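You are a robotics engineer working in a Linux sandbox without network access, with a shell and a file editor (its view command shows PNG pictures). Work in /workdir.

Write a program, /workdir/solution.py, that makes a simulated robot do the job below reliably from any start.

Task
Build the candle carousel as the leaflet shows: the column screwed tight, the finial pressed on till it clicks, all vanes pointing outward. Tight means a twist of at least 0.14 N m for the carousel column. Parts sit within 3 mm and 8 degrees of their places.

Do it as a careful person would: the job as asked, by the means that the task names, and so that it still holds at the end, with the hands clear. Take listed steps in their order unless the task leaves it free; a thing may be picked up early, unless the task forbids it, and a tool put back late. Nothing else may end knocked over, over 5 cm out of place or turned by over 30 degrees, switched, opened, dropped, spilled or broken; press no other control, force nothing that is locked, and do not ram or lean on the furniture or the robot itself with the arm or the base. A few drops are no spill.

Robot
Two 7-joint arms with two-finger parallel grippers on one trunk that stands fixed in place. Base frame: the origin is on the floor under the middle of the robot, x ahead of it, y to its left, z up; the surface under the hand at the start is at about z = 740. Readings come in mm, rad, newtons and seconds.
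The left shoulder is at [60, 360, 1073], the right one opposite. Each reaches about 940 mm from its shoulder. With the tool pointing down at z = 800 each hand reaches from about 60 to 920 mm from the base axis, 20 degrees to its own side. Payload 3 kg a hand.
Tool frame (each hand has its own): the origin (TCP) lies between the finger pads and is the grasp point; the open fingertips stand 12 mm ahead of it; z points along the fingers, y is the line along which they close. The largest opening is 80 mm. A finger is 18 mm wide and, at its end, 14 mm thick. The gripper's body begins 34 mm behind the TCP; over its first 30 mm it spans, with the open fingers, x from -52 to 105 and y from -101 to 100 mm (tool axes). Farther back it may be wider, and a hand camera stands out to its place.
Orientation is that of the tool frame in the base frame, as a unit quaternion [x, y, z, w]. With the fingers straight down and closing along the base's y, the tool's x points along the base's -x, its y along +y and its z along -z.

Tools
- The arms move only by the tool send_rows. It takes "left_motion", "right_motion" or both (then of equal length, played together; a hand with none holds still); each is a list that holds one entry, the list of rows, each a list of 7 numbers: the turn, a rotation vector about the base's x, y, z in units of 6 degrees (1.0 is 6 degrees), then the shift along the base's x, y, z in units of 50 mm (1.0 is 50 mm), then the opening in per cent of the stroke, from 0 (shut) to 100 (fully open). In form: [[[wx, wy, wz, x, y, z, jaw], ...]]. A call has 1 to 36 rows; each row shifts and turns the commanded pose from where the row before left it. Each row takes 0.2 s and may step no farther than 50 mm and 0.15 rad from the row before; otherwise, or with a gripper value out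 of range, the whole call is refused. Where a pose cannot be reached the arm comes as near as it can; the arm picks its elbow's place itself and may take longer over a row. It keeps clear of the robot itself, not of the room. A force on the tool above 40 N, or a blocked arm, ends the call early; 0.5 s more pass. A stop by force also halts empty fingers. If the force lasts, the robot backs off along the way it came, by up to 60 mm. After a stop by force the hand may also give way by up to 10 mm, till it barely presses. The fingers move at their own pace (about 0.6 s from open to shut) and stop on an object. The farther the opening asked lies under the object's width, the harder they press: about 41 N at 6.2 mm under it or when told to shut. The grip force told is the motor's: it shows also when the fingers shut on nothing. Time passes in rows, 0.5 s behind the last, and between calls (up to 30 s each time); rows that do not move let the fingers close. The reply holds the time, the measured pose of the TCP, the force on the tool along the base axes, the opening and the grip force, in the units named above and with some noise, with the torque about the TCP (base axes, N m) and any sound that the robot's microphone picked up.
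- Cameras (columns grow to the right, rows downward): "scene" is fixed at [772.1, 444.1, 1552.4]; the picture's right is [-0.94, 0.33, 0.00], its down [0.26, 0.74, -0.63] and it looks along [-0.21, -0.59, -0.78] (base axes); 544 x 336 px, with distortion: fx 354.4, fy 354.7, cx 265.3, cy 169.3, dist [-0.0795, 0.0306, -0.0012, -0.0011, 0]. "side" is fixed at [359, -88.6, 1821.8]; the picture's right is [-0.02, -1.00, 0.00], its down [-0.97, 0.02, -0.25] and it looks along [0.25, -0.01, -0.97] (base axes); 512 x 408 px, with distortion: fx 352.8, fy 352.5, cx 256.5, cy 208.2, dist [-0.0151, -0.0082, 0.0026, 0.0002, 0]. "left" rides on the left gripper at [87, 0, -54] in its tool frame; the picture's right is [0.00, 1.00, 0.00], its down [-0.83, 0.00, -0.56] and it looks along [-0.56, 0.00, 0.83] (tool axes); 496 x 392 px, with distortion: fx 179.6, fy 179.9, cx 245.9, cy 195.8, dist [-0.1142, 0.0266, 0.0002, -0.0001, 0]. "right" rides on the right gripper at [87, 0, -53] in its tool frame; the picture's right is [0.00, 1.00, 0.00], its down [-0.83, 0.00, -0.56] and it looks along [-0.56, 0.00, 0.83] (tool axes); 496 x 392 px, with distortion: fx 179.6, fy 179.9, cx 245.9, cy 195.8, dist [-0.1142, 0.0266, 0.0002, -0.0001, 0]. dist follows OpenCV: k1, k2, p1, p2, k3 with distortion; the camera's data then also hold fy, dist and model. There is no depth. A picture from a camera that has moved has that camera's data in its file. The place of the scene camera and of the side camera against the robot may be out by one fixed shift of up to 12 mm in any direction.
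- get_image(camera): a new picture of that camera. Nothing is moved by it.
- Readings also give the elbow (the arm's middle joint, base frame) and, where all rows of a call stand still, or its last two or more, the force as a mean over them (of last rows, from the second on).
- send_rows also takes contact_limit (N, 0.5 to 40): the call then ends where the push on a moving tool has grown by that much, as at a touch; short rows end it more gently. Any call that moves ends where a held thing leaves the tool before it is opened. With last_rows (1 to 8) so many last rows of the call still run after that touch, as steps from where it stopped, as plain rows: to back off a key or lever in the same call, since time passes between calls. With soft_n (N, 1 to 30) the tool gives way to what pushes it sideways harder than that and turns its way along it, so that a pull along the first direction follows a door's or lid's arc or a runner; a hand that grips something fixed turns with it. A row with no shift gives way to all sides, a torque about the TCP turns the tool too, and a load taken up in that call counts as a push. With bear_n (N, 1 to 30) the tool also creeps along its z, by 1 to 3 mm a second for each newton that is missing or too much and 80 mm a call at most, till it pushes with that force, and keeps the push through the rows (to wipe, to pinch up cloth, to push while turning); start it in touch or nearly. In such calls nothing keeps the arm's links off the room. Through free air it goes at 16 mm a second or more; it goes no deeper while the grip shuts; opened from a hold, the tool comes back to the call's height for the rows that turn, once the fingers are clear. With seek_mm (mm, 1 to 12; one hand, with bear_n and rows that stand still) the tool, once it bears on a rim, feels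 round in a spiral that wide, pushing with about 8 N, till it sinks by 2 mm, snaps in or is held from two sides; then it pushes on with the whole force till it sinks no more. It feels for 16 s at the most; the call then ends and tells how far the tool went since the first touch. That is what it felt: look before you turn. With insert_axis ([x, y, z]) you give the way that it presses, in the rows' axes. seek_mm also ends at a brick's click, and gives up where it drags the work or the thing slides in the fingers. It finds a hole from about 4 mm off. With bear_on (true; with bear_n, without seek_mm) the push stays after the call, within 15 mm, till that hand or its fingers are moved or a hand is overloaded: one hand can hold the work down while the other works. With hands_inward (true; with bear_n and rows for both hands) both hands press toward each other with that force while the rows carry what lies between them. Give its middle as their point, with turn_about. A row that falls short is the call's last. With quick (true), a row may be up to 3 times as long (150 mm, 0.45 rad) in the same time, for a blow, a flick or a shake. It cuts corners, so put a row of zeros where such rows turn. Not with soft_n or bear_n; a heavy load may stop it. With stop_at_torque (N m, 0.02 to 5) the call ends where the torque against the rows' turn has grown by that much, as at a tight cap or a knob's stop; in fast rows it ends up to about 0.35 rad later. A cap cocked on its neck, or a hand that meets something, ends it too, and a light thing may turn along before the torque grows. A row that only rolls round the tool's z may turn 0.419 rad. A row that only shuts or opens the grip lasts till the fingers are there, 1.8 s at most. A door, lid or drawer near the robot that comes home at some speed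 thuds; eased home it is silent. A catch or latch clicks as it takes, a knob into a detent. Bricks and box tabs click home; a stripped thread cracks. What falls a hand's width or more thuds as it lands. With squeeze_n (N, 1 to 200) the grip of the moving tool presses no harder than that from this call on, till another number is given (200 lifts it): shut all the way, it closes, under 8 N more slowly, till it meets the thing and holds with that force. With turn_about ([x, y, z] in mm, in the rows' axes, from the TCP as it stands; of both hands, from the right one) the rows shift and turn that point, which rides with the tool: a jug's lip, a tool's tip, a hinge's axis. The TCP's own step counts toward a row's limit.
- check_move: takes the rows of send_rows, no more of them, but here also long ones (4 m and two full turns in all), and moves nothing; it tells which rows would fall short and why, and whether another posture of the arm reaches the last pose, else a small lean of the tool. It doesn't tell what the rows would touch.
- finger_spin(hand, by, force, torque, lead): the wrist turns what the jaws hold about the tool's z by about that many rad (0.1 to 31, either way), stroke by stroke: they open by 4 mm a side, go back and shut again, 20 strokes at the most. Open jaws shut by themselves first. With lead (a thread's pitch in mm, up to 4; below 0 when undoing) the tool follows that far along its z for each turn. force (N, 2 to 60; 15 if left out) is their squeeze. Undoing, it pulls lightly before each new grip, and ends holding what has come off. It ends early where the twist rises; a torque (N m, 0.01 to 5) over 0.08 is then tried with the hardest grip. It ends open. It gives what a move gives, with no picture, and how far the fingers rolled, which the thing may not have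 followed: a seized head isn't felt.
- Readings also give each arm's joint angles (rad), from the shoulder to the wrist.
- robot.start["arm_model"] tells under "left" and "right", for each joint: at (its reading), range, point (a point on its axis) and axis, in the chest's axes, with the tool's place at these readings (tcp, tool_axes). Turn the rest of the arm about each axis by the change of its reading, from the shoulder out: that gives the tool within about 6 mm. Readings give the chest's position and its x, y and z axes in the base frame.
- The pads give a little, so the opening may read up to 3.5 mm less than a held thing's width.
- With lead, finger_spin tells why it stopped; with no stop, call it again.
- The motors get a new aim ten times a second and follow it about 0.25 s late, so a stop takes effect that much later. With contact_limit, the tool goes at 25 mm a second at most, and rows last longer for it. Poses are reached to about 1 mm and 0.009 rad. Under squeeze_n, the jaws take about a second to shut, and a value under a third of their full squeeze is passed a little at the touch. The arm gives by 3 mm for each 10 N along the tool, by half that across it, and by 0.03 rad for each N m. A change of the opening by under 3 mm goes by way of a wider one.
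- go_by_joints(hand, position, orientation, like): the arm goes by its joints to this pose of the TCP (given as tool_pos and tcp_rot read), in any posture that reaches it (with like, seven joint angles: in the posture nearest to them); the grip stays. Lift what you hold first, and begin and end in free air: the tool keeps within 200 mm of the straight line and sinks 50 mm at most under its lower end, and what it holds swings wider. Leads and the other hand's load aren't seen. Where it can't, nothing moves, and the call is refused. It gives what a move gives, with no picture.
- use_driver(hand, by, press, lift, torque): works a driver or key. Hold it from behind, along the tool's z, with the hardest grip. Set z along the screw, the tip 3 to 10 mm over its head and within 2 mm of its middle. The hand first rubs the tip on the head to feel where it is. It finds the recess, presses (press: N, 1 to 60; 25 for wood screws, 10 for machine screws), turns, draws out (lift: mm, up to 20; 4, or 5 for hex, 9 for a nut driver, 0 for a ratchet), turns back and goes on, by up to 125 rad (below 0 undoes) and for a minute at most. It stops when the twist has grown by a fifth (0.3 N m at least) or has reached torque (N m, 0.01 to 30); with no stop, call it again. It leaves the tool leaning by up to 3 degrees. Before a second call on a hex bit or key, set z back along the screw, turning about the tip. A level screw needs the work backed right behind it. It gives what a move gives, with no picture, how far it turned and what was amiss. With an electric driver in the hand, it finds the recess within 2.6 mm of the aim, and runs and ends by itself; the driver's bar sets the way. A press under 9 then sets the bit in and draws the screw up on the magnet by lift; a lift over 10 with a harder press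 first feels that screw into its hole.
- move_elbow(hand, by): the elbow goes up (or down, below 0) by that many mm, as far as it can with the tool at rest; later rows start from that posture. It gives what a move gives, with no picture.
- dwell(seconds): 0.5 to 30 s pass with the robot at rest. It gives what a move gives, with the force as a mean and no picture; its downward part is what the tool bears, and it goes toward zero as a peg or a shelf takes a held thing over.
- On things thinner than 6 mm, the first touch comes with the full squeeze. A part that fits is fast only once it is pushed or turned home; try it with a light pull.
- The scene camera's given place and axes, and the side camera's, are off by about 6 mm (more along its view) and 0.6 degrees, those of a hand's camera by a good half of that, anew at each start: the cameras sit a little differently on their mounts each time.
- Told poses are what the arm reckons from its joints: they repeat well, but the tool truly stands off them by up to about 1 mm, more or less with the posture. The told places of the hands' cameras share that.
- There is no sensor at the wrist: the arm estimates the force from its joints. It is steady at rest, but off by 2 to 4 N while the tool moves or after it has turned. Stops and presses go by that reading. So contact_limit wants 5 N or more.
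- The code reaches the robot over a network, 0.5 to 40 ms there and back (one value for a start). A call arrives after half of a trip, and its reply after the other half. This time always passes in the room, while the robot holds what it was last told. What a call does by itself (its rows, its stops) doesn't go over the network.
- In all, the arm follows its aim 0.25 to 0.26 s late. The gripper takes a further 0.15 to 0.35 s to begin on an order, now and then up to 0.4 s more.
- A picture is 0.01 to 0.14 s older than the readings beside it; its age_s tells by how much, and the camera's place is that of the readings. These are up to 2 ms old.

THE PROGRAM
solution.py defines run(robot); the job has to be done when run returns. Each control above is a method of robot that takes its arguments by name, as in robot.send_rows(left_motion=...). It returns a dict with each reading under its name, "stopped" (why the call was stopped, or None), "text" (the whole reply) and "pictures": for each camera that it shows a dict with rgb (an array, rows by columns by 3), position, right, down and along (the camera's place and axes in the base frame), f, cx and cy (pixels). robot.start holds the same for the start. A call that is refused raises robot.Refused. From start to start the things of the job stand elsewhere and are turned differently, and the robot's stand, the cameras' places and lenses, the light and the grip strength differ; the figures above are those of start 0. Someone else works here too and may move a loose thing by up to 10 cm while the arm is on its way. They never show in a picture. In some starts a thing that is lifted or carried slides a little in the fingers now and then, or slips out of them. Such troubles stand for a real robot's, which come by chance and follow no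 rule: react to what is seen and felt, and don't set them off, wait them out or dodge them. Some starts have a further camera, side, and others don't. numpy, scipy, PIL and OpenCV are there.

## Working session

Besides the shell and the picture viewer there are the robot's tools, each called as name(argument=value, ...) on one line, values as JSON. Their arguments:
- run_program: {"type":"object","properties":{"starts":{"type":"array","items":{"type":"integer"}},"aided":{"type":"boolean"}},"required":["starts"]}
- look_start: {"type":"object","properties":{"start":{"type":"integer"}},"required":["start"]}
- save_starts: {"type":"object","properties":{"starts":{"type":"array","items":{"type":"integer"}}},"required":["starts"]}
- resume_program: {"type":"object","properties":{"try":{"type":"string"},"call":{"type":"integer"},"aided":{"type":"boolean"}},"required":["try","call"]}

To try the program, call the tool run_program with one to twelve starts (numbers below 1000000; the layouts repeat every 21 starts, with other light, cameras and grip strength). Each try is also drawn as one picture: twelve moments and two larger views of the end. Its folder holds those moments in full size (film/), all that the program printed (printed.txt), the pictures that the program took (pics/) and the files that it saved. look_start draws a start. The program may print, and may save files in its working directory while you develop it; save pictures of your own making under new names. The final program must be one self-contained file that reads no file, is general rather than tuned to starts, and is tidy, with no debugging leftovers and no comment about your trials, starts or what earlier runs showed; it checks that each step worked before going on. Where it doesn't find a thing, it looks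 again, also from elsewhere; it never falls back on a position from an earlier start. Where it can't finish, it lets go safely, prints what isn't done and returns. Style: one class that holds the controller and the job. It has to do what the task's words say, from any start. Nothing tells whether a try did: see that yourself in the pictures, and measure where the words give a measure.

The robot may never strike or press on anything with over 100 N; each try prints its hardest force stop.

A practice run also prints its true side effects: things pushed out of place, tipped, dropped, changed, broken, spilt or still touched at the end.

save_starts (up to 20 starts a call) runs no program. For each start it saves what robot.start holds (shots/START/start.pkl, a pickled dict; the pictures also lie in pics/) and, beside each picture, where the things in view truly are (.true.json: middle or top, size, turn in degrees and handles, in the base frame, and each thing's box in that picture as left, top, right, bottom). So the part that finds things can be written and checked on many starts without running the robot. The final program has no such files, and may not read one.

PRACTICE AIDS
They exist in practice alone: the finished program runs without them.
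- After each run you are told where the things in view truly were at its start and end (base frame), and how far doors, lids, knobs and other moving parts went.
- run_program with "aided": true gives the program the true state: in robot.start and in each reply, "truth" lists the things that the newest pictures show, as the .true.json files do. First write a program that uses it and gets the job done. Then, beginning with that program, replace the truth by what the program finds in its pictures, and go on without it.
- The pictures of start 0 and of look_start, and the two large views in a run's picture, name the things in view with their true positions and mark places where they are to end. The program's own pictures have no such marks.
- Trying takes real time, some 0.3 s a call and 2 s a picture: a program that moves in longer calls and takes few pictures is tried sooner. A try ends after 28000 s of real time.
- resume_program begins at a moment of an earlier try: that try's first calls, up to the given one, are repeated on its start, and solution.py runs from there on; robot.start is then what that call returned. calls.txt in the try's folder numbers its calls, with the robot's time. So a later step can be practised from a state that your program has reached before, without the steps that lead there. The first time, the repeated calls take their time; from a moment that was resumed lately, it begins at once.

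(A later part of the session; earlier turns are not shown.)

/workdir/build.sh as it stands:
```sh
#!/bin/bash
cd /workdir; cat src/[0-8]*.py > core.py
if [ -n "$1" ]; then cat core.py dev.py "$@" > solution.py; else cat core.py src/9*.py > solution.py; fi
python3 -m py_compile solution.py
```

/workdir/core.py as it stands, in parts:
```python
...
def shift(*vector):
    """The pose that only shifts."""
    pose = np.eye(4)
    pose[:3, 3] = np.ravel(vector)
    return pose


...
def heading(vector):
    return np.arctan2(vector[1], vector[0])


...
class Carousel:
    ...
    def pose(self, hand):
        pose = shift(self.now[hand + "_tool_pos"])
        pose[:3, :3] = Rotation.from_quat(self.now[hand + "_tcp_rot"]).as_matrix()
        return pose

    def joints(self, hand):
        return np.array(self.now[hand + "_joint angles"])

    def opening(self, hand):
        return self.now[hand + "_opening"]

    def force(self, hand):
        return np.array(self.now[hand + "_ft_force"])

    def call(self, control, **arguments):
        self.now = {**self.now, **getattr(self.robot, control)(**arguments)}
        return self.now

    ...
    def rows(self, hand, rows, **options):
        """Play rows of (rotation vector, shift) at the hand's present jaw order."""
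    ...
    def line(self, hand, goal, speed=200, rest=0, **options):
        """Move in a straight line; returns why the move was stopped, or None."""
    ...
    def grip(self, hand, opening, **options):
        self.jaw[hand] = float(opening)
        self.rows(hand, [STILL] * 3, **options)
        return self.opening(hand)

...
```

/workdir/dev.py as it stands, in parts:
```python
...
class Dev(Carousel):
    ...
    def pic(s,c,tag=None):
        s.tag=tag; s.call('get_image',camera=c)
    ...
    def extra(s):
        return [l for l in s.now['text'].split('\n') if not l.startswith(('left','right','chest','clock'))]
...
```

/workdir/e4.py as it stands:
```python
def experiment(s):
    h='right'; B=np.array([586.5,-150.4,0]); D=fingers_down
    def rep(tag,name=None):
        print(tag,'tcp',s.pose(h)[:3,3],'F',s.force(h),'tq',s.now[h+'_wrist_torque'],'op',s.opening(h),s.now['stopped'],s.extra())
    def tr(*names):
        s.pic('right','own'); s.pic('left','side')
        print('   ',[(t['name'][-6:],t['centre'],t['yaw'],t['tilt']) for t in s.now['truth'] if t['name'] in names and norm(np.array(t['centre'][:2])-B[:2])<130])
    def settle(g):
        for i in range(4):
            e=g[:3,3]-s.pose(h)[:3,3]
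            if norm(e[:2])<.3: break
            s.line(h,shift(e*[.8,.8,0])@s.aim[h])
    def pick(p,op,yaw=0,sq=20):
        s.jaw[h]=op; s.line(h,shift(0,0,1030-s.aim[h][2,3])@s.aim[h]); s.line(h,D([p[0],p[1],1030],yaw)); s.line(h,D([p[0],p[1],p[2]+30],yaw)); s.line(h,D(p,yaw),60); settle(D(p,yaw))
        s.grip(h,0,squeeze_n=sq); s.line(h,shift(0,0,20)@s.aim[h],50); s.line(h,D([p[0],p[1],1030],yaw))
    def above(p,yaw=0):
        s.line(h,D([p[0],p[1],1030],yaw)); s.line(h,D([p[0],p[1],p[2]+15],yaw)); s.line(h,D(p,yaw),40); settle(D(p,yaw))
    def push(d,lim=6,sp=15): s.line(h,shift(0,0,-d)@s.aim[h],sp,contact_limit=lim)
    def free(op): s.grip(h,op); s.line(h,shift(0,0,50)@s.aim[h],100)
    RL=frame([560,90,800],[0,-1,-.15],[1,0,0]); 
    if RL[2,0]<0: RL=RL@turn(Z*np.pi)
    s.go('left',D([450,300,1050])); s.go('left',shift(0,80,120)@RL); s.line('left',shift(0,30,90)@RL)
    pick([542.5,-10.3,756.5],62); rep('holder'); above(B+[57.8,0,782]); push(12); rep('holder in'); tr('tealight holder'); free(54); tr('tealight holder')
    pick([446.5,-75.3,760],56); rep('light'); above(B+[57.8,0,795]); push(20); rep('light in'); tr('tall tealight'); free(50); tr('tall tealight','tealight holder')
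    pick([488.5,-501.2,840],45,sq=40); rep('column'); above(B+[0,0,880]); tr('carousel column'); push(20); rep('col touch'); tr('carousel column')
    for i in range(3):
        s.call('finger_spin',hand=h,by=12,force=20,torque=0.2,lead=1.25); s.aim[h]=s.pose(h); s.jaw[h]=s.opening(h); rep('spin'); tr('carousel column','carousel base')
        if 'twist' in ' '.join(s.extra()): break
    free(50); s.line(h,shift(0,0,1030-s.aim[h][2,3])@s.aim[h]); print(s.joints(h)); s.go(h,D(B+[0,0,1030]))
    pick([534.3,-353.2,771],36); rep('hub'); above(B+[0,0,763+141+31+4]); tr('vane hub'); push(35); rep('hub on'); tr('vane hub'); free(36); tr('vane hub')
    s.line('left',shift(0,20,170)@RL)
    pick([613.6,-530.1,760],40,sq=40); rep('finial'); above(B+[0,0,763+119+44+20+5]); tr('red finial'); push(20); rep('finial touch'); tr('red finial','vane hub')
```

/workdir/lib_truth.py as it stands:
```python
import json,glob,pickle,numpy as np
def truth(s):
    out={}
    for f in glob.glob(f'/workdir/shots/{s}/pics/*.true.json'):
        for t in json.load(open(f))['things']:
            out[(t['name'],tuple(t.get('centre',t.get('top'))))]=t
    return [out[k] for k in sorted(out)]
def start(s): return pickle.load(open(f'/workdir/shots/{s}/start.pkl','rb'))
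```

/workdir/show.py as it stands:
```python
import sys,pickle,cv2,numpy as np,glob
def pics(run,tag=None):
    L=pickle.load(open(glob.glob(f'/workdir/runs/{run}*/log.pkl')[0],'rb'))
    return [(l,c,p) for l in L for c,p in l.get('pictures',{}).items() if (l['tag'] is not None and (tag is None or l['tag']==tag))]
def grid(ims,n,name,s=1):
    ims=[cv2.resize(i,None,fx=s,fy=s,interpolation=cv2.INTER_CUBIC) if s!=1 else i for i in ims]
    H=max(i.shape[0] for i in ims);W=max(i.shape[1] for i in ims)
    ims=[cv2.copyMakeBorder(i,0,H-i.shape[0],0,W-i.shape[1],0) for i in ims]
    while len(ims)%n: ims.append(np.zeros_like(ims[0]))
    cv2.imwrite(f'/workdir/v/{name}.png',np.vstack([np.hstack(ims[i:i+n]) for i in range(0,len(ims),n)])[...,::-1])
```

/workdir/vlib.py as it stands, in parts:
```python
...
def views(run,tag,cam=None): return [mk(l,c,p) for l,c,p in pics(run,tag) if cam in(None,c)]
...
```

```bash
cd /workdir; head -12 runs/007_start0/printed.txt | cut -c1-330; python3 -c "
from show import *
import pickle
L=pickle.load(open('runs/007_start0/log.pkl','rb'))
for i,l in enumerate(L[:62]):
    if l['stopped'] or 25<i<52: print(i,l['control'][:5],l['right_tool_pos'],l['right_opening'],(l['stopped'] or '')[:110])
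P=pics('007','side')[:4]; grid([p['rgb'][60:260,100:400] for l,c,p in P],2,'a',2)
"
```

```text
holder tcp [ 542.4  -10.1 1029.6] F [ 1.6 -0.3 -0.4] tq [0.19, 0.04, -0.02] op 43.2 None []
holder in tcp [ 644.1 -150.1  776.5] F [ 1.4 -1.3  0. ] tq [0.1, 0.24, -0.09] op 43.2 stopped in row 4 (right hand): the force on the tool changed by as much as was asked; the commanded pose now lies on the row's line, as far along as the tool got ["stopped in row 4 (right hand): the force on the tool changed by as much as was a
    [('holder', [646.0, -150.0, 766.0], -67.0, 0)]
    [('holder', [646.0, -149.0, 766.0], -67.0, 0)]
light tcp [ 446.7  -75.  1029.3] F [-0.8  0.1 -2.1] tq [0.03, -0.06, 0.03] op 37.0 None []
light in tcp [ 643.4 -149.9  775.8] F [-0.5 -1.7  1.9] tq [0.06, -0.15, 0.15] op 0.0 stopped in row 7 (right hand): the force on the tool changed by as much as was asked; the commanded pose now lies on the row's line, as far along as the tool got ["stopped in row 7 (right hand): the force on the tool changed by as much as was as
    [('alight', [610.0, -136.0, 778.0], -27.0, 16)]
    [('alight', [607.0, -135.0, 773.0], -26.0, 0), ('holder', [647.0, -150.0, 816.0], -66.0, 0)]
column tcp [ 487.7 -501.4 1029.5] F [-0.7 -0.3 -0.1] tq [0.05, -0.21, -0.03] op 1.0 None ['stops so far: 2, the hardest at 56 N']
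    []
col touch tcp [ 586.8 -150.5  858.4] F [-0.1 -1.8  0.8] tq [0.21, 0.04, -0.12] op 1.0 None ['stops so far: 2, the hardest at 56 N']
    []
20 send_ [644.1, -150.1, 776.5] 43.2 stopped in row 4 (right hand): the force on the tool changed by as much as was asked; the commanded pose now l
26 get_i [643.9, -150.6, 826.2] 54.2 
27 send_ [644.2, -151.2, 1030.1] 56.2 
28 send_ [447.0, -75.8, 1029.4] 56.2 
29 send_ [446.5, -75.8, 790.1] 56.2 
30 send_ [446.8, -75.9, 760.1] 56.2 
31 send_ [447.0, -74.8, 760.3] 56.2 
32 send_ [446.8, -75.6, 760.2] 56.2 
33 send_ [445.7, -75.2, 760.2] 56.2 
34 send_ [447.0, -75.7, 760.5] 56.2 
35 send_ [447.0, -75.8, 760.4] 37.0 
36 send_ [446.4, -75.4, 779.8] 37.0 
37 send_ [446.7, -75.0, 1029.3] 37.0 
38 send_ [644.8, -151.5, 1029.0] 12.4 stopped in row 6 (right hand): the held thing left the tool; the commanded pose is now the measured one
39 send_ [644.5, -149.7, 809.9] 0.0 
40 send_ [644.7, -150.3, 795.3] 0.0 
41 send_ [644.5, -150.3, 795.3] 0.0 
42 send_ [643.4, -149.9, 775.8] 0.0 stopped in row 7 (right hand): the force on the tool changed by as much as was asked; the commanded pose now l
43 get_i [643.4, -149.9, 775.8] 0.0 
44 get_i [643.4, -149.9, 775.8] 0.0 
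45 send_ [643.2, -149.7, 775.9] 11.0 
46 send_ [644.1, -150.1, 825.0] 11.2 
47 get_i [644.1, -150.1, 825.0] 11.2 
48 get_i [644.1, -150.1, 825.0] 11.2 
49 send_ [643.8, -150.0, 1028.7] 11.3 
50 send_ [488.2, -500.9, 1029.6] 11.5 
51 send_ [493.6, -502.7, 896.1] 10.6 stopped in row 4 (right hand): the force on the tool passed its limit at 56 N (the readings are from after the
52 send_ [497.2, -504.1, 896.1] 10.4 stopped in row 3 (right hand): the force on the tool passed its limit at 46 N (the readings are from after the
```

View /workdir/v/a.png

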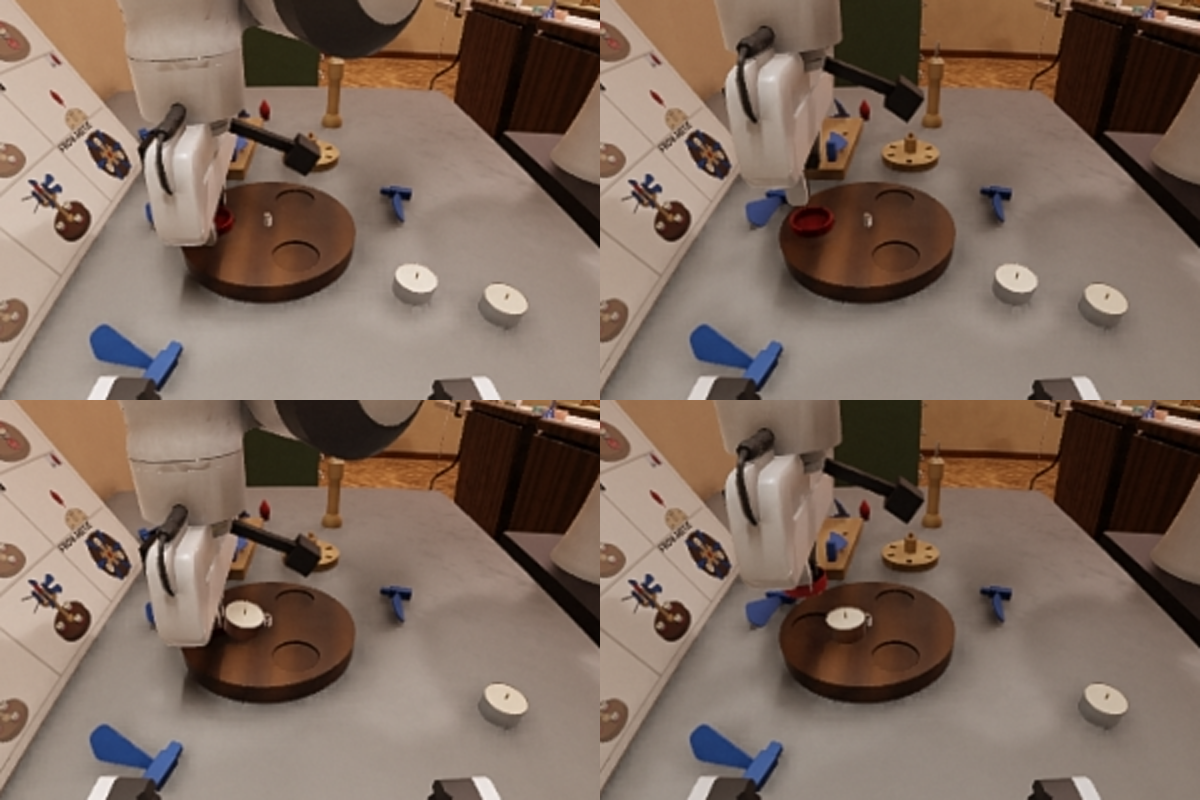

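```bash
cd /workdir
python3 - <<'E'
s=open('e4.py').read()
a=s.index("    pick([542.5"); b=s.index("    pick([488.5")
s=s[:a]+s[b:]
s=s.replace("def experiment(s):\n","""def servo(s):
    h='right'; D=fingers_down; rng=np.random.default_rng(0)
    def e(): return (s.pose(h)[:3,3]-s.aim[h][:3,3])
    for p in ([600,-150,930],[740,-100,930]):
        s.line(h,D(p))
        for sp,d in ((40,[0,0,-10]),(10,[0,0,-4]),(10,[3,0,0]),(10,[0,3,0]),(3,[1,1,0]),(3,[0,0,-2]),(40,[0,0,15])):
            s.line(h,shift(d)@s.aim[h],sp); o=[e()]
            for i in range(4): s.call('dwell',seconds=0.5 if i<3 else 3); o.append(e())
            print(sp,d,' '.join('%4.1f %4.1f %4.1f |'%tuple(x) for x in o))
def experiment(s):
    if abs(s.robot.start['pictures']['scene']['position'][0]-772.1)<1: return servo(s)
""")
s=s.replace("s.now['stopped'],s.extra())","[x[:260] for x in s.extra()])").replace("range(4):\n            e=g","range(0):\n            e=g")
s=s.replace("s.grip(h,0,squeeze_n=sq);","s.grip(h,0,squeeze_n=sq); assert s.opening(h)>5;").replace("        s.line(h,D([p[0],p[1],1030],yaw)); s.line(h,D([p[0],p[1],p[2]+15],yaw));","        s.line(h,D([p[0],p[1],1030],yaw)); assert s.opening(h)>5; s.line(h,D([p[0],p[1],p[2]+15],yaw));")
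open('e5.py','w').write(s)
E
./build.sh e5.py
```

```text
(no output)
```

run_program(starts=[0,21], aided=true)

```text
start 0: the program ran to its end; ended at 110 s after 72 calls; force stops 0; side effects: none; picture: runs/008_start0/film.png
truly, at the start (base frame, mm): carousel base middle [587.0, -150.0, 758.0], turned -90.0 degrees; tealight holder middle [584.0, 177.0, 746.0], turned -104.0 degrees; tall tealight middle [466.0, 112.0, 749.0], turned -79.0 degrees; tealight holder middle [728.0, 150.0, 746.0], turned -91.0 degrees; tall tealight middle [447.0, -75.0, 749.0], turned -30.0 degrees; tealight holder middle [543.0, -10.0, 746.0], turned -67.0 degrees; tall tealight middle [371.0, -49.0, 749.0], turned -135.0 degrees; vane hub middle [535.0, -353.0, 762.0], turned -155.0 degrees; blue vane middle [644.0, -344.0, 765.0], turned -94.0 degrees; blue vane middle [716.0, -209.0, 751.0], turned 69.0 degrees; blue vane middle [688.0, 0.0, 751.0], turned -19.0 degrees; blue vane middle [658.0, -487.0, 769.0], turned 98.0 degrees; blue vane middle [435.0, -218.0, 751.0], turned 75.0 degrees; blue vane middle [793.0, -457.0, 751.0], turned -150.0 degrees; carousel column middle [489.0, -501.0, 811.0], turned -19.0 degrees; red finial middle [614.0, -530.0, 758.0], turned 167.0 degrees
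truly, at the end (base frame, mm): carousel base middle [587.0, -150.0, 758.0], turned -90.0 degrees; tealight holder middle [584.0, 177.0, 746.0], turned -104.0 degrees; tall tealight middle [466.0, 112.0, 749.0], turned -79.0 degrees; tealight holder middle [728.0, 150.0, 746.0], turned -91.0 degrees; tall tealight middle [447.0, -75.0, 749.0], turned -30.0 degrees; tealight holder middle [543.0, -10.0, 746.0], turned -67.0 degrees; tall tealight middle [371.0, -49.0, 749.0], turned -135.0 degrees; vane hub middle [535.0, -353.0, 762.0], turned -155.0 degrees; blue vane middle [644.0, -344.0, 765.0], turned -94.0 degrees; blue vane middle [716.0, -209.0, 751.0], turned 69.0 degrees; blue vane middle [688.0, 0.0, 751.0], turned -19.0 degrees; blue vane middle [658.0, -487.0, 769.0], turned 98.0 degrees; blue vane middle [435.0, -218.0, 751.0], turned 75.0 degrees; blue vane middle [793.0, -457.0, 751.0], turned -150.0 degrees; carousel column middle [489.0, -501.0, 811.0], turned -19.0 degrees; red finial middle [614.0, -530.0, 758.0], turned 167.0 degrees
40 [0, 0, -10] -0.7 -1.0  0.9 | -0.7 -1.0  0.8 | -0.7 -1.0  0.8 | -0.7 -1.0  0.8 | -0.7 -1.0  0.8 |
10 [0, 0, -4] -0.2 -0.4 -0.1 | -0.2 -0.4  0.2 | -0.2 -0.4  0.1 | -0.2 -0.4  0.1 | -0.2 -0.4  0.1 |
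10 [3, 0, 0] -0.7 -0.1  0.0 | -0.8 -0.1  0.2 | -0.8 -0.1  0.2 | -0.8 -0.1  0.2 | -0.8 -0.1  0.2 |
10 [0, 3, 0] -0.8 -0.3  0.3 | -0.8 -0.4  0.4 | -0.8 -0.4  0.4 | -0.8 -0.4  0.4 | -0.8 -0.4  0.4 |
3 [1, 1, 0] -0.4 -0.8  0.5 | -0.4 -0.9  0.5 | -0.4 -0.9  0.5 | -0.4 -0.9  0.5 | -0.4 -0.9  0.5 |
3 [0, 0, -2] -0.5 -0.9  0.2 | -0.5 -0.8  0.3 | -0.5 -0.8  0.3 | -0.5 -0.8  0.3 | -0.5 -0.8  0.3 |
40 [0, 0, 15] -0.9 -0.7  0.3 | -1.0 -0.7  0.1 | -1.0 -0.7  0.2 | -1.0 -0.7  0.2 | -1.0 -0.7  0.2 |
40 [0, 0, -10] -0.9 -0.7  0.2 | -0.9 -0.6  0.2 | -0.9 -0.7  0.2 | -0.9 -0.6  0.2 | -0.9 -0.7  0.2 |
10 [0, 0, -4] -0.8 -0.7  0.5 | -0.7 -0.7  0.5 | -0.7 -0.7  0.5 | -0.7 -0.7  0.5 | -0.7 -0.7  0.5 |
10 [3, 0, 0] -0.4 -0.4  0.7 | -0.5 -0.4  0.6 | -0.5 -0.4  0.6 | -0.5 -0.4  0.6 | -0.5 -0.4  0.6 |
10 [0, 3, 0] -0.6 -0.8 -0.3 | -0.6 -0.9 -0.1 | -0.6 -0.9 -0.2 | -0.6 -0.9 -0.2 | -0.6 -0.9 -0.2 |
3 [1, 1, 0] -1.4 -0.7 -0.4 | -1.4 -0.8 -0.2 | -1.4 -0.8 -0.3 | -1.4 -0.8 -0.3 | -1.4 -0.8 -0.3 |
3 [0, 0, -2] -0.9 -0.4  0.3 | -0.9 -0.3  0.4 | -0.9 -0.4  0.4 | -0.9 -0.3  0.4 | -0.9 -0.3  0.4 |
40 [0, 0, 15] -0.3 -0.9 -0.4 | -0.6 -0.7 -0.1 | -0.6 -0.7 -0.1 | -0.5 -0.7 -0.1 | -0.6 -0.7 -0.1 |

start 21: the program ran to its end; ended at 194 s after 66 calls; force stops 0; side effects: carousel finial is still touched; picture: runs/008_start21/film.png
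truly, at the start (base frame, mm): carousel base middle [587.0, -150.0, 758.0], turned -90.0 degrees; tealight holder middle [584.0, 177.0, 746.0], turned -104.0 degrees; tall tealight middle [466.0, 112.0, 749.0], turned -79.0 degrees; tealight holder middle [728.0, 150.0, 746.0], turned -91.0 degrees; tall tealight middle [447.0, -75.0, 749.0], turned -30.0 degrees; tealight holder middle [543.0, -10.0, 746.0], turned -67.0 degrees; tall tealight middle [371.0, -49.0, 749.0], turned -135.0 degrees; vane hub middle [535.0, -353.0, 762.0], turned -155.0 degrees; blue vane middle [644.0, -344.0, 765.0], turned -94.0 degrees; blue vane middle [716.0, -209.0, 751.0], turned 69.0 degrees; blue vane middle [688.0, 0.0, 751.0], turned -19.0 degrees; blue vane middle [658.0, -487.0, 769.0], turned 98.0 degrees; blue vane middle [435.0, -218.0, 751.0], turned 75.0 degrees; blue vane middle [793.0, -457.0, 751.0], turned -150.0 degrees; carousel column middle [489.0, -501.0, 811.0], turned -19.0 degrees; red finial middle [614.0, -530.0, 758.0], turned 167.0 degrees
truly, at the end (base frame, mm): carousel base middle [587.0, -157.0, 758.0], turned 172.0 degrees; tealight holder middle [584.0, 177.0, 746.0], turned -104.0 degrees; tall tealight middle [466.0, 112.0, 749.0], turned -79.0 degrees; tealight holder middle [728.0, 150.0, 746.0], turned -91.0 degrees; tall tealight middle [447.0, -75.0, 749.0], turned -30.0 degrees; tealight holder middle [543.0, -10.0, 746.0], turned -67.0 degrees; tall tealight middle [371.0, -49.0, 749.0], turned -135.0 degrees; vane hub middle [598.0, -47.0, 762.0], turned 144.0 degrees; blue vane middle [644.0, -344.0, 765.0], turned -94.0 degrees; blue vane middle [716.0, -209.0, 751.0], turned 69.0 degrees; blue vane middle [688.0, 0.0, 751.0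], turned -19.0 degrees; blue vane middle [658.0, -487.0, 769.0], turned 98.0 degrees; blue vane middle [435.0, -218.0, 751.0], turned 75.0 degrees; blue vane middle [793.0, -457.0, 751.0], turned -150.0 degrees; carousel column middle [587.0, -157.0, 835.0], turned -111.0 degrees; red finial middle [588.0, -150.0, 930.0], turned 166.0 degrees
column tcp [ 487.7 -501.3 1029.8] F [-0.3 -1.4 -0.5] tq [0.16, -0.04, -0.19] op 26.6 []
    [('column', [587.0, -150.0, 845.0], -18.0, 1)]
col touch tcp [ 585.9 -150.1  876.1] F [ 0.7 -0.1  0.4] tq [0.07, -0.07, -0.13] op 26.6 ["stopped in row 4 (right hand): the force on the tool changed by as much as was asked; the commanded pose now lies on the row's line, as far along as the tool got"]
    [('column', [587.0, -150.0, 840.0], -18.0, 0)]
spin tcp [ 587.  -151.2  873.9] F [-1.6  0.7  1.3] tq [-0.04, -0.25, -0.14] op 41.6 ['fingers rolled: 12.008', 'strokes: 5']
    [('l base', [587.0, -151.0, 758.0], -91.0, 0), ('column', [587.0, -151.0, 837.0], 17.0, 0)]
spin tcp [ 587.6 -154.8  871.7] F [ 6.6 -1.4 -0.4] tq [0.04, 0.27, -0.04] op 41.6 ['fingers rolled: 12.008', 'strokes: 5']
    [('l base', [588.0, -155.0, 758.0], -96.0, 0), ('column', [588.0, -155.0, 835.0], 49.0, 0)]
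spin tcp [ 587.7 -155.8  871.3] F [-5.3 -0.2  1.2] tq [0.09, -0.48, -0.15] op 41.6 ['fingers rolled: 3.211', 'strokes: 4', 'stopped: the twist at the wrist rose to the torque asked for']
    [('l base', [587.0, -157.0, 758.0], 172.0, 0), ('column', [587.0, -157.0, 835.0], -111.0, 0)]
[ 0.48  0.09 -0.12  2.07  0.    0.98 -0.58]
hub tcp [ 533.8 -353.4 1029.4] F [ 0.5  0.6 -0.6] tq [-0.04, 0.0, -0.18] op 17.6 []
    [('ne hub', [587.0, -151.0, 930.0], -155.0, 0)]
hub on tcp [ 586.4 -150.   935.5] F [ 0.2 -0.6 -0.1] tq [0.1, 0.02, 0.08] op 17.6 ["stopped in row 3 (right hand): the force on the tool changed by as much as was asked; the commanded pose now lies on the row's line, as far along as the tool got"]
    [('ne hub', [587.0, -150.0, 927.0], -155.0, 0)]
    [('ne hub', [599.0, -47.0, 762.0], 143.0, 174)]
finial tcp [ 613.1 -530.7 1029.9] F [-0.5 -0.1 -0.6] tq [0.05, -0.19, 0.04] op 19.5 []
    [('finial', [588.0, -151.0, 950.0], 166.0, 0)]
finial touch tcp [ 587.  -150.1  930.9] F [-0.4  0.6  0.6] tq [-0.11, -0.13, 0.1] op 19.5 []
    [('ne hub', [598.0, -47.0, 762.0], 144.0, 172), ('finial', [588.0, -150.0, 930.0], 166.0, 0)]
```

```bash
cd /workdir
grep -n . runs/008_start21/calls.txt | sed -n 12,26p | cut -d: -f2- | tr '\n' ';'
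cat >> dev.py <<'E'
_init=Dev.__init__
def _dev_init(s,robot):
    if 'arm_model' not in robot.start: robot.start['arm_model']=ARM0
    _init(s,robot)
Dev.__init__=_dev_init
E
python3 -c "
from lib_truth import *
print('ARM0=',start(0)['arm_model'])" >> dev.py
cat > e6.py <<'E'
def experiment(s):
    h='right'; D=fingers_down; s.jaw[h]=0
    print(list(s.robot.start)[-5:], s.pose(h)[:3,3], s.joints(h))
    def col(): 
        s.pic('left','side'); return [(t['name'][-6:],t['centre'],t['yaw'],t['tilt']) for t in s.now['truth'] if t['name'] in('carousel column','carousel base')]
    def roll(a,step,**k):
        n=int(np.ceil(abs(a)/step)); return s.rows(h,[(s.aim[h][:3,2]*a/n,np.zeros(3))]*n,**k)
    def st(tag,r=None): print(tag,s.pose(h)[:3,3],'j7 %.2f'%s.joints(h)[6],'F',s.force(h),'tz',s.now[h+'_wrist_torque'][2],[x[:150] for x in s.extra()])
    s.grip(h,0,squeeze_n=200)
    p=s.pose(h)[:3,3]
    for k in range(8):
        a=1.7-s.joints(h)[6]
        r=roll(a,0.3,bear_n=12,stop_at_torque=0.2); st('stroke %.1f'%a); print('   ',col())
        if r: break
        s.grip(h,40); s.aim[h]=s.pose(h); roll(-4.8,0.41); s.grip(h,0)
    if s.joints(h)[6]>0.3:
        s.grip(h,40); s.aim[h]=s.pose(h); roll(-2.5,0.41); s.grip(h,0)
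    for k in range(10):
        roll(0.06,0.03,bear_n=25); st('step')
        if k%3==2: print('   ',col())
E
./build.sh e6.py
```

```text
12 18.6 s send_rows;13 19.6 s send_rows;14 19.6 s get_image;15 19.7 s get_image;16 20.9 s send_rows;17 21.0 s get_image;18 21.0 s get_image;19 71.3 s finger_spin;20 71.3 s get_image;21 71.3 s get_image;22 115.4 s finger_spin;23 115.4 s get_image;24 115.5 s get_image;25 150.4 s finger_spin;26 150.4 s get_image;
```

resume_program(try="008_start21", call=18, aided=true)

```text
start 21: the program ran to its end; ended at 113 s after 54 calls; force stops 0; side effects: carousel column is still touched; picture: runs/009_start21/film.png
truly, at the start (base frame, mm): carousel base middle [587.0, -150.0, 758.0], turned -90.0 degrees; tealight holder middle [584.0, 177.0, 746.0], turned -104.0 degrees; tall tealight middle [466.0, 112.0, 749.0], turned -79.0 degrees; tealight holder middle [728.0, 150.0, 746.0], turned -91.0 degrees; tall tealight middle [447.0, -75.0, 749.0], turned -30.0 degrees; tealight holder middle [543.0, -10.0, 746.0], turned -67.0 degrees; tall tealight middle [371.0, -49.0, 749.0], turned -135.0 degrees; vane hub middle [535.0, -353.0, 762.0], turned -155.0 degrees; blue vane middle [644.0, -344.0, 765.0], turned -94.0 degrees; blue vane middle [716.0, -209.0, 751.0], turned 69.0 degrees; blue vane middle [688.0, 0.0, 751.0], turned -19.0 degrees; blue vane middle [658.0, -487.0, 769.0], turned 98.0 degrees; blue vane middle [435.0, -218.0, 751.0], turned 75.0 degrees; blue vane middle [793.0, -457.0, 751.0], turned -150.0 degrees; carousel column middle [489.0, -501.0, 811.0], turned -19.0 degrees; red finial middle [614.0, -530.0, 758.0], turned 167.0 degrees
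truly, at the end (base frame, mm): carousel base middle [587.0, -150.0, 758.0], turned -90.0 degrees; tealight holder middle [584.0, 177.0, 746.0], turned -104.0 degrees; tall tealight middle [466.0, 112.0, 749.0], turned -79.0 degrees; tealight holder middle [728.0, 150.0, 746.0], turned -91.0 degrees; tall tealight middle [447.0, -75.0, 749.0], turned -30.0 degrees; tealight holder middle [543.0, -10.0, 746.0], turned -67.0 degrees; tall tealight middle [371.0, -49.0, 749.0], turned -135.0 degrees; vane hub middle [535.0, -353.0, 762.0], turned -155.0 degrees; blue vane middle [644.0, -344.0, 765.0], turned -94.0 degrees; blue vane middle [716.0, -209.0, 751.0], turned 69.0 degrees; blue vane middle [688.0, 0.0, 751.0], turned -19.0 degrees; blue vane middle [658.0, -487.0, 769.0], turned 98.0 degrees; blue vane middle [435.0, -218.0, 751.0], turned 75.0 degrees; blue vane middle [793.0, -457.0, 751.0], turned -150.0 degrees; carousel column middle [587.0, -150.0, 839.0], turned 68.0 degrees; red finial middle [614.0, -530.0, 758.0], turned 167.0 degrees
['chest axes', 'taken', 'truth', 'pictures', 'arm_model'] [ 586.  -150.2  876.2] [ 0.2   0.35  0.18  2.17 -0.11  0.63  0.46]
stroke 1.2 [ 586.4 -149.8  875.9] j7 1.61 F [ 0.9 -0.6 11. ] tz -0.08 []
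    [('l base', [587.0, -150.0, 758.0], -90.0, 0), ('column', [587.0, -150.0, 839.0], -89.0, 0)]
stroke 4.5 [ 586.3 -149.3  875.1] j7 1.34 F [-1.6 -0.8 12. ] tz -0.08 []
    [('l base', [587.0, -150.0, 758.0], -90.0, 0), ('column', [587.0, -150.0, 839.0], -80.0, 0)]
stroke 4.8 [ 586.4 -149.6  875. ] j7 1.32 F [-0.5  0.1 10.7] tz -0.12 []
    [('l base', [587.0, -150.0, 758.0], -90.0, 0), ('column', [587.0, -150.0, 839.0], -92.0, 0)]
stroke 4.8 [ 586.6 -149.6  875.1] j7 1.33 F [-0.6 -2.3 11.1] tz 0.02 []
    [('l base', [587.0, -150.0, 758.0], -90.0, 0), ('column', [587.0, -150.0, 839.0], -107.0, 0)]
stroke 4.8 [ 586.8 -149.5  875.2] j7 1.32 F [-2.1 -0.4 12.6] tz -0.15 []
    [('l base', [587.0, -150.0, 758.0], -90.0, 0), ('column', [587.0, -150.0, 839.0], -120.0, 0)]
stroke 4.8 [ 586.7 -149.4  875.1] j7 1.32 F [-1.4  0.7 13.8] tz -0.11 []
    [('l base', [587.0, -150.0, 758.0], -90.0, 0), ('column', [587.0, -150.0, 839.0], -132.0, 0)]
stroke 4.8 [ 586.7 -149.5  875.1] j7 1.33 F [-1.3 -0.8  9.8] tz -0.13 []
    [('l base', [587.0, -150.0, 758.0], -90.0, 0), ('column', [587.0, -150.0, 839.0], -143.0, 0)]
stroke 4.8 [ 586.5 -149.3  875.1] j7 1.33 F [-1.4  1.  10.8] tz -0.06 []
    [('l base', [587.0, -150.0, 758.0], -90.0, 0), ('column', [587.0, -150.0, 839.0], -155.0, 0)]
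step [ 587.6 -149.4  876.2] j7 -3.06 F [-11.2  -1.3  23. ] tz -0.13 []
step [ 587.7 -149.5  876.2] j7 -3.00 F [-13.1  -1.   25.9] tz -0.04 []
step [ 587.7 -149.5  876.2] j7 -2.95 F [-13.1  -1.2  24.9] tz -0.09 []
    [('l base', [587.0, -150.0, 758.0], -90.0, 0), ('column', [587.0, -150.0, 840.0], 93.0, 0)]
step [ 587.8 -149.5  876.2] j7 -2.88 F [-12.4  -0.4  22.5] tz -0.15 []
step [ 587.8 -149.5  876.2] j7 -2.84 F [-13.   -0.2  24.9] tz -0.14 []
step [ 587.7 -149.5  876.2] j7 -2.78 F [-9.2 -0.3 23.8] tz -0.11 []
    [('l base', [587.0, -150.0, 758.0], -90.0, 0), ('column', [587.0, -150.0, 839.0], 82.0, 0)]
step [ 587.9 -149.6  876.2] j7 -2.72 F [-12.2  -0.6  25.1] tz -0.12 []
step [ 587.9 -149.6  876.2] j7 -2.67 F [-12.3  -0.4  24.9] tz -0.07 []
step [ 587.8 -149.6  876.1] j7 -2.62 F [-9.3  0.5 24.6] tz -0.2 []
    [('l base', [587.0, -150.0, 758.0], -90.0, 0), ('column', [587.0, -150.0, 839.0], 72.0, 0)]
step [ 587.8 -149.7  876.1] j7 -2.56 F [-9.4  1.1 24.5] tz -0.22 []
```

```bash
cd /workdir; python3 -c "
from vlib import *
import pickle
L=pickle.load(open('runs/009_start21/log.pkl','rb'))
for i,l in enumerate(L[:18]):
    R=Rotation.from_quat(l['right_tcp_rot']).as_matrix()
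    print(i,l['control'][:5],l['clock'],l['right_tool_pos'],'yaw %.0f'%np.degrees(heading(-R[:,0])),l['right_opening'],l['right_joint angles'],l['right_ft_force'],[t['yaw'] for t in l.get('truth',[]) if 'column' in t['name']])
V=views('009','side'); grid([v.rgb[0:200,150:350] for v in V[:3]],3,'a',2.5)
"
```

```text
0 send_ 22.2 [586.1, -150.3, 876.2] yaw -0 26.6 [0.199, 0.347, 0.18, 2.162, -0.108, 0.639, 0.457] [0.0, -0.1, -0.8] [-18.0]
1 send_ 23.7 [586.4, -149.8, 875.9] yaw -71 26.6 [0.407, 0.346, -0.026, 2.161, 0.014, 0.637, 1.614] [0.9, -0.6, 11.0] [-89.0]
2 get_i 23.7 [586.4, -149.8, 875.9] yaw -71 26.6 [0.407, 0.346, -0.026, 2.161, 0.014, 0.637, 1.614] [0.9, -0.6, 11.0] [-89.0]
3 send_ 25.7 [586.3, -149.7, 876.0] yaw -71 39.4 [0.408, 0.344, -0.028, 2.161, 0.012, 0.637, 1.616] [3.9, -1.6, 0.6] [-89.0]
4 send_ 28.7 [587.6, -149.8, 876.0] yaw -156 39.4 [-0.382, 0.478, 0.766, 2.138, -0.531, 0.707, -2.817] [-7.2, 2.5, 13.0] [178.0]
5 send_ 30.2 [587.7, -149.7, 876.1] yaw -156 26.9 [-0.384, 0.48, 0.768, 2.136, -0.527, 0.709, -2.819] [-7.8, 3.9, 13.3] [178.0]
6 send_ 34.0 [586.3, -149.3, 875.1] yaw -55 26.9 [0.386, 0.346, -0.005, 2.161, 0.002, 0.634, 1.339] [-1.6, -0.8, 12.0] [-80.0]
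7 get_i 34.0 [586.3, -149.3, 875.1] yaw -55 26.9 [0.386, 0.346, -0.005, 2.161, 0.002, 0.634, 1.339] [-1.6, -0.8, 12.0] [-80.0]
8 send_ 35.8 [586.2, -149.3, 875.2] yaw -55 40.0 [0.387, 0.344, -0.005, 2.162, 0.0, 0.632, 1.339] [2.8, -1.0, -0.4] [-80.0]
9 send_ 38.7 [587.7, -149.7, 876.0] yaw -140 40.0 [-0.415, 0.494, 0.799, 2.138, -0.553, 0.71, -3.089] [-6.5, 3.1, 12.4] [-177.0]
10 send_ 40.3 [587.4, -149.6, 876.0] yaw -140 26.9 [-0.417, 0.496, 0.801, 2.136, -0.548, 0.714, -3.093] [-7.4, 4.7, 12.9] [-178.0]
11 send_ 44.2 [586.4, -149.6, 875.0] yaw -55 26.6 [0.401, 0.346, -0.021, 2.162, 0.01, 0.632, 1.323] [-0.5, 0.1, 10.7] [-92.0]
12 get_i 44.2 [586.4, -149.6, 875.0] yaw -55 26.6 [0.401, 0.346, -0.021, 2.162, 0.01, 0.632, 1.323] [-0.5, 0.1, 10.7] [-92.0]
13 send_ 46.0 [586.4, -149.7, 875.1] yaw -55 39.7 [0.401, 0.346, -0.021, 2.162, 0.01, 0.632, 1.325] [2.5, -1.1, 0.8] [-92.0]
14 send_ 49.0 [587.9, -149.3, 876.0] yaw -139 39.7 [-0.401, 0.489, 0.787, 2.138, -0.545, 0.709, -3.103] [-5.3, 1.6, 14.2] [169.0]
15 send_ 50.6 [587.1, -148.7, 876.0] yaw -139 26.9 [-0.405, 0.49, 0.791, 2.136, -0.541, 0.712, -3.108] [-6.0, 2.5, 14.3] [169.0]
16 send_ 54.5 [586.6, -149.6, 875.1] yaw -55 26.9 [0.414, 0.347, -0.033, 2.161, 0.017, 0.634, 1.326] [-0.6, -2.3, 11.1] [-107.0]
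17 get_i 54.5 [586.6, -149.6, 875.1] yaw -55 26.9 [0.414, 0.347, -0.033, 2.161, 0.017, 0.634, 1.326] [-0.6, -2.3, 11.1] [-107.0]
```

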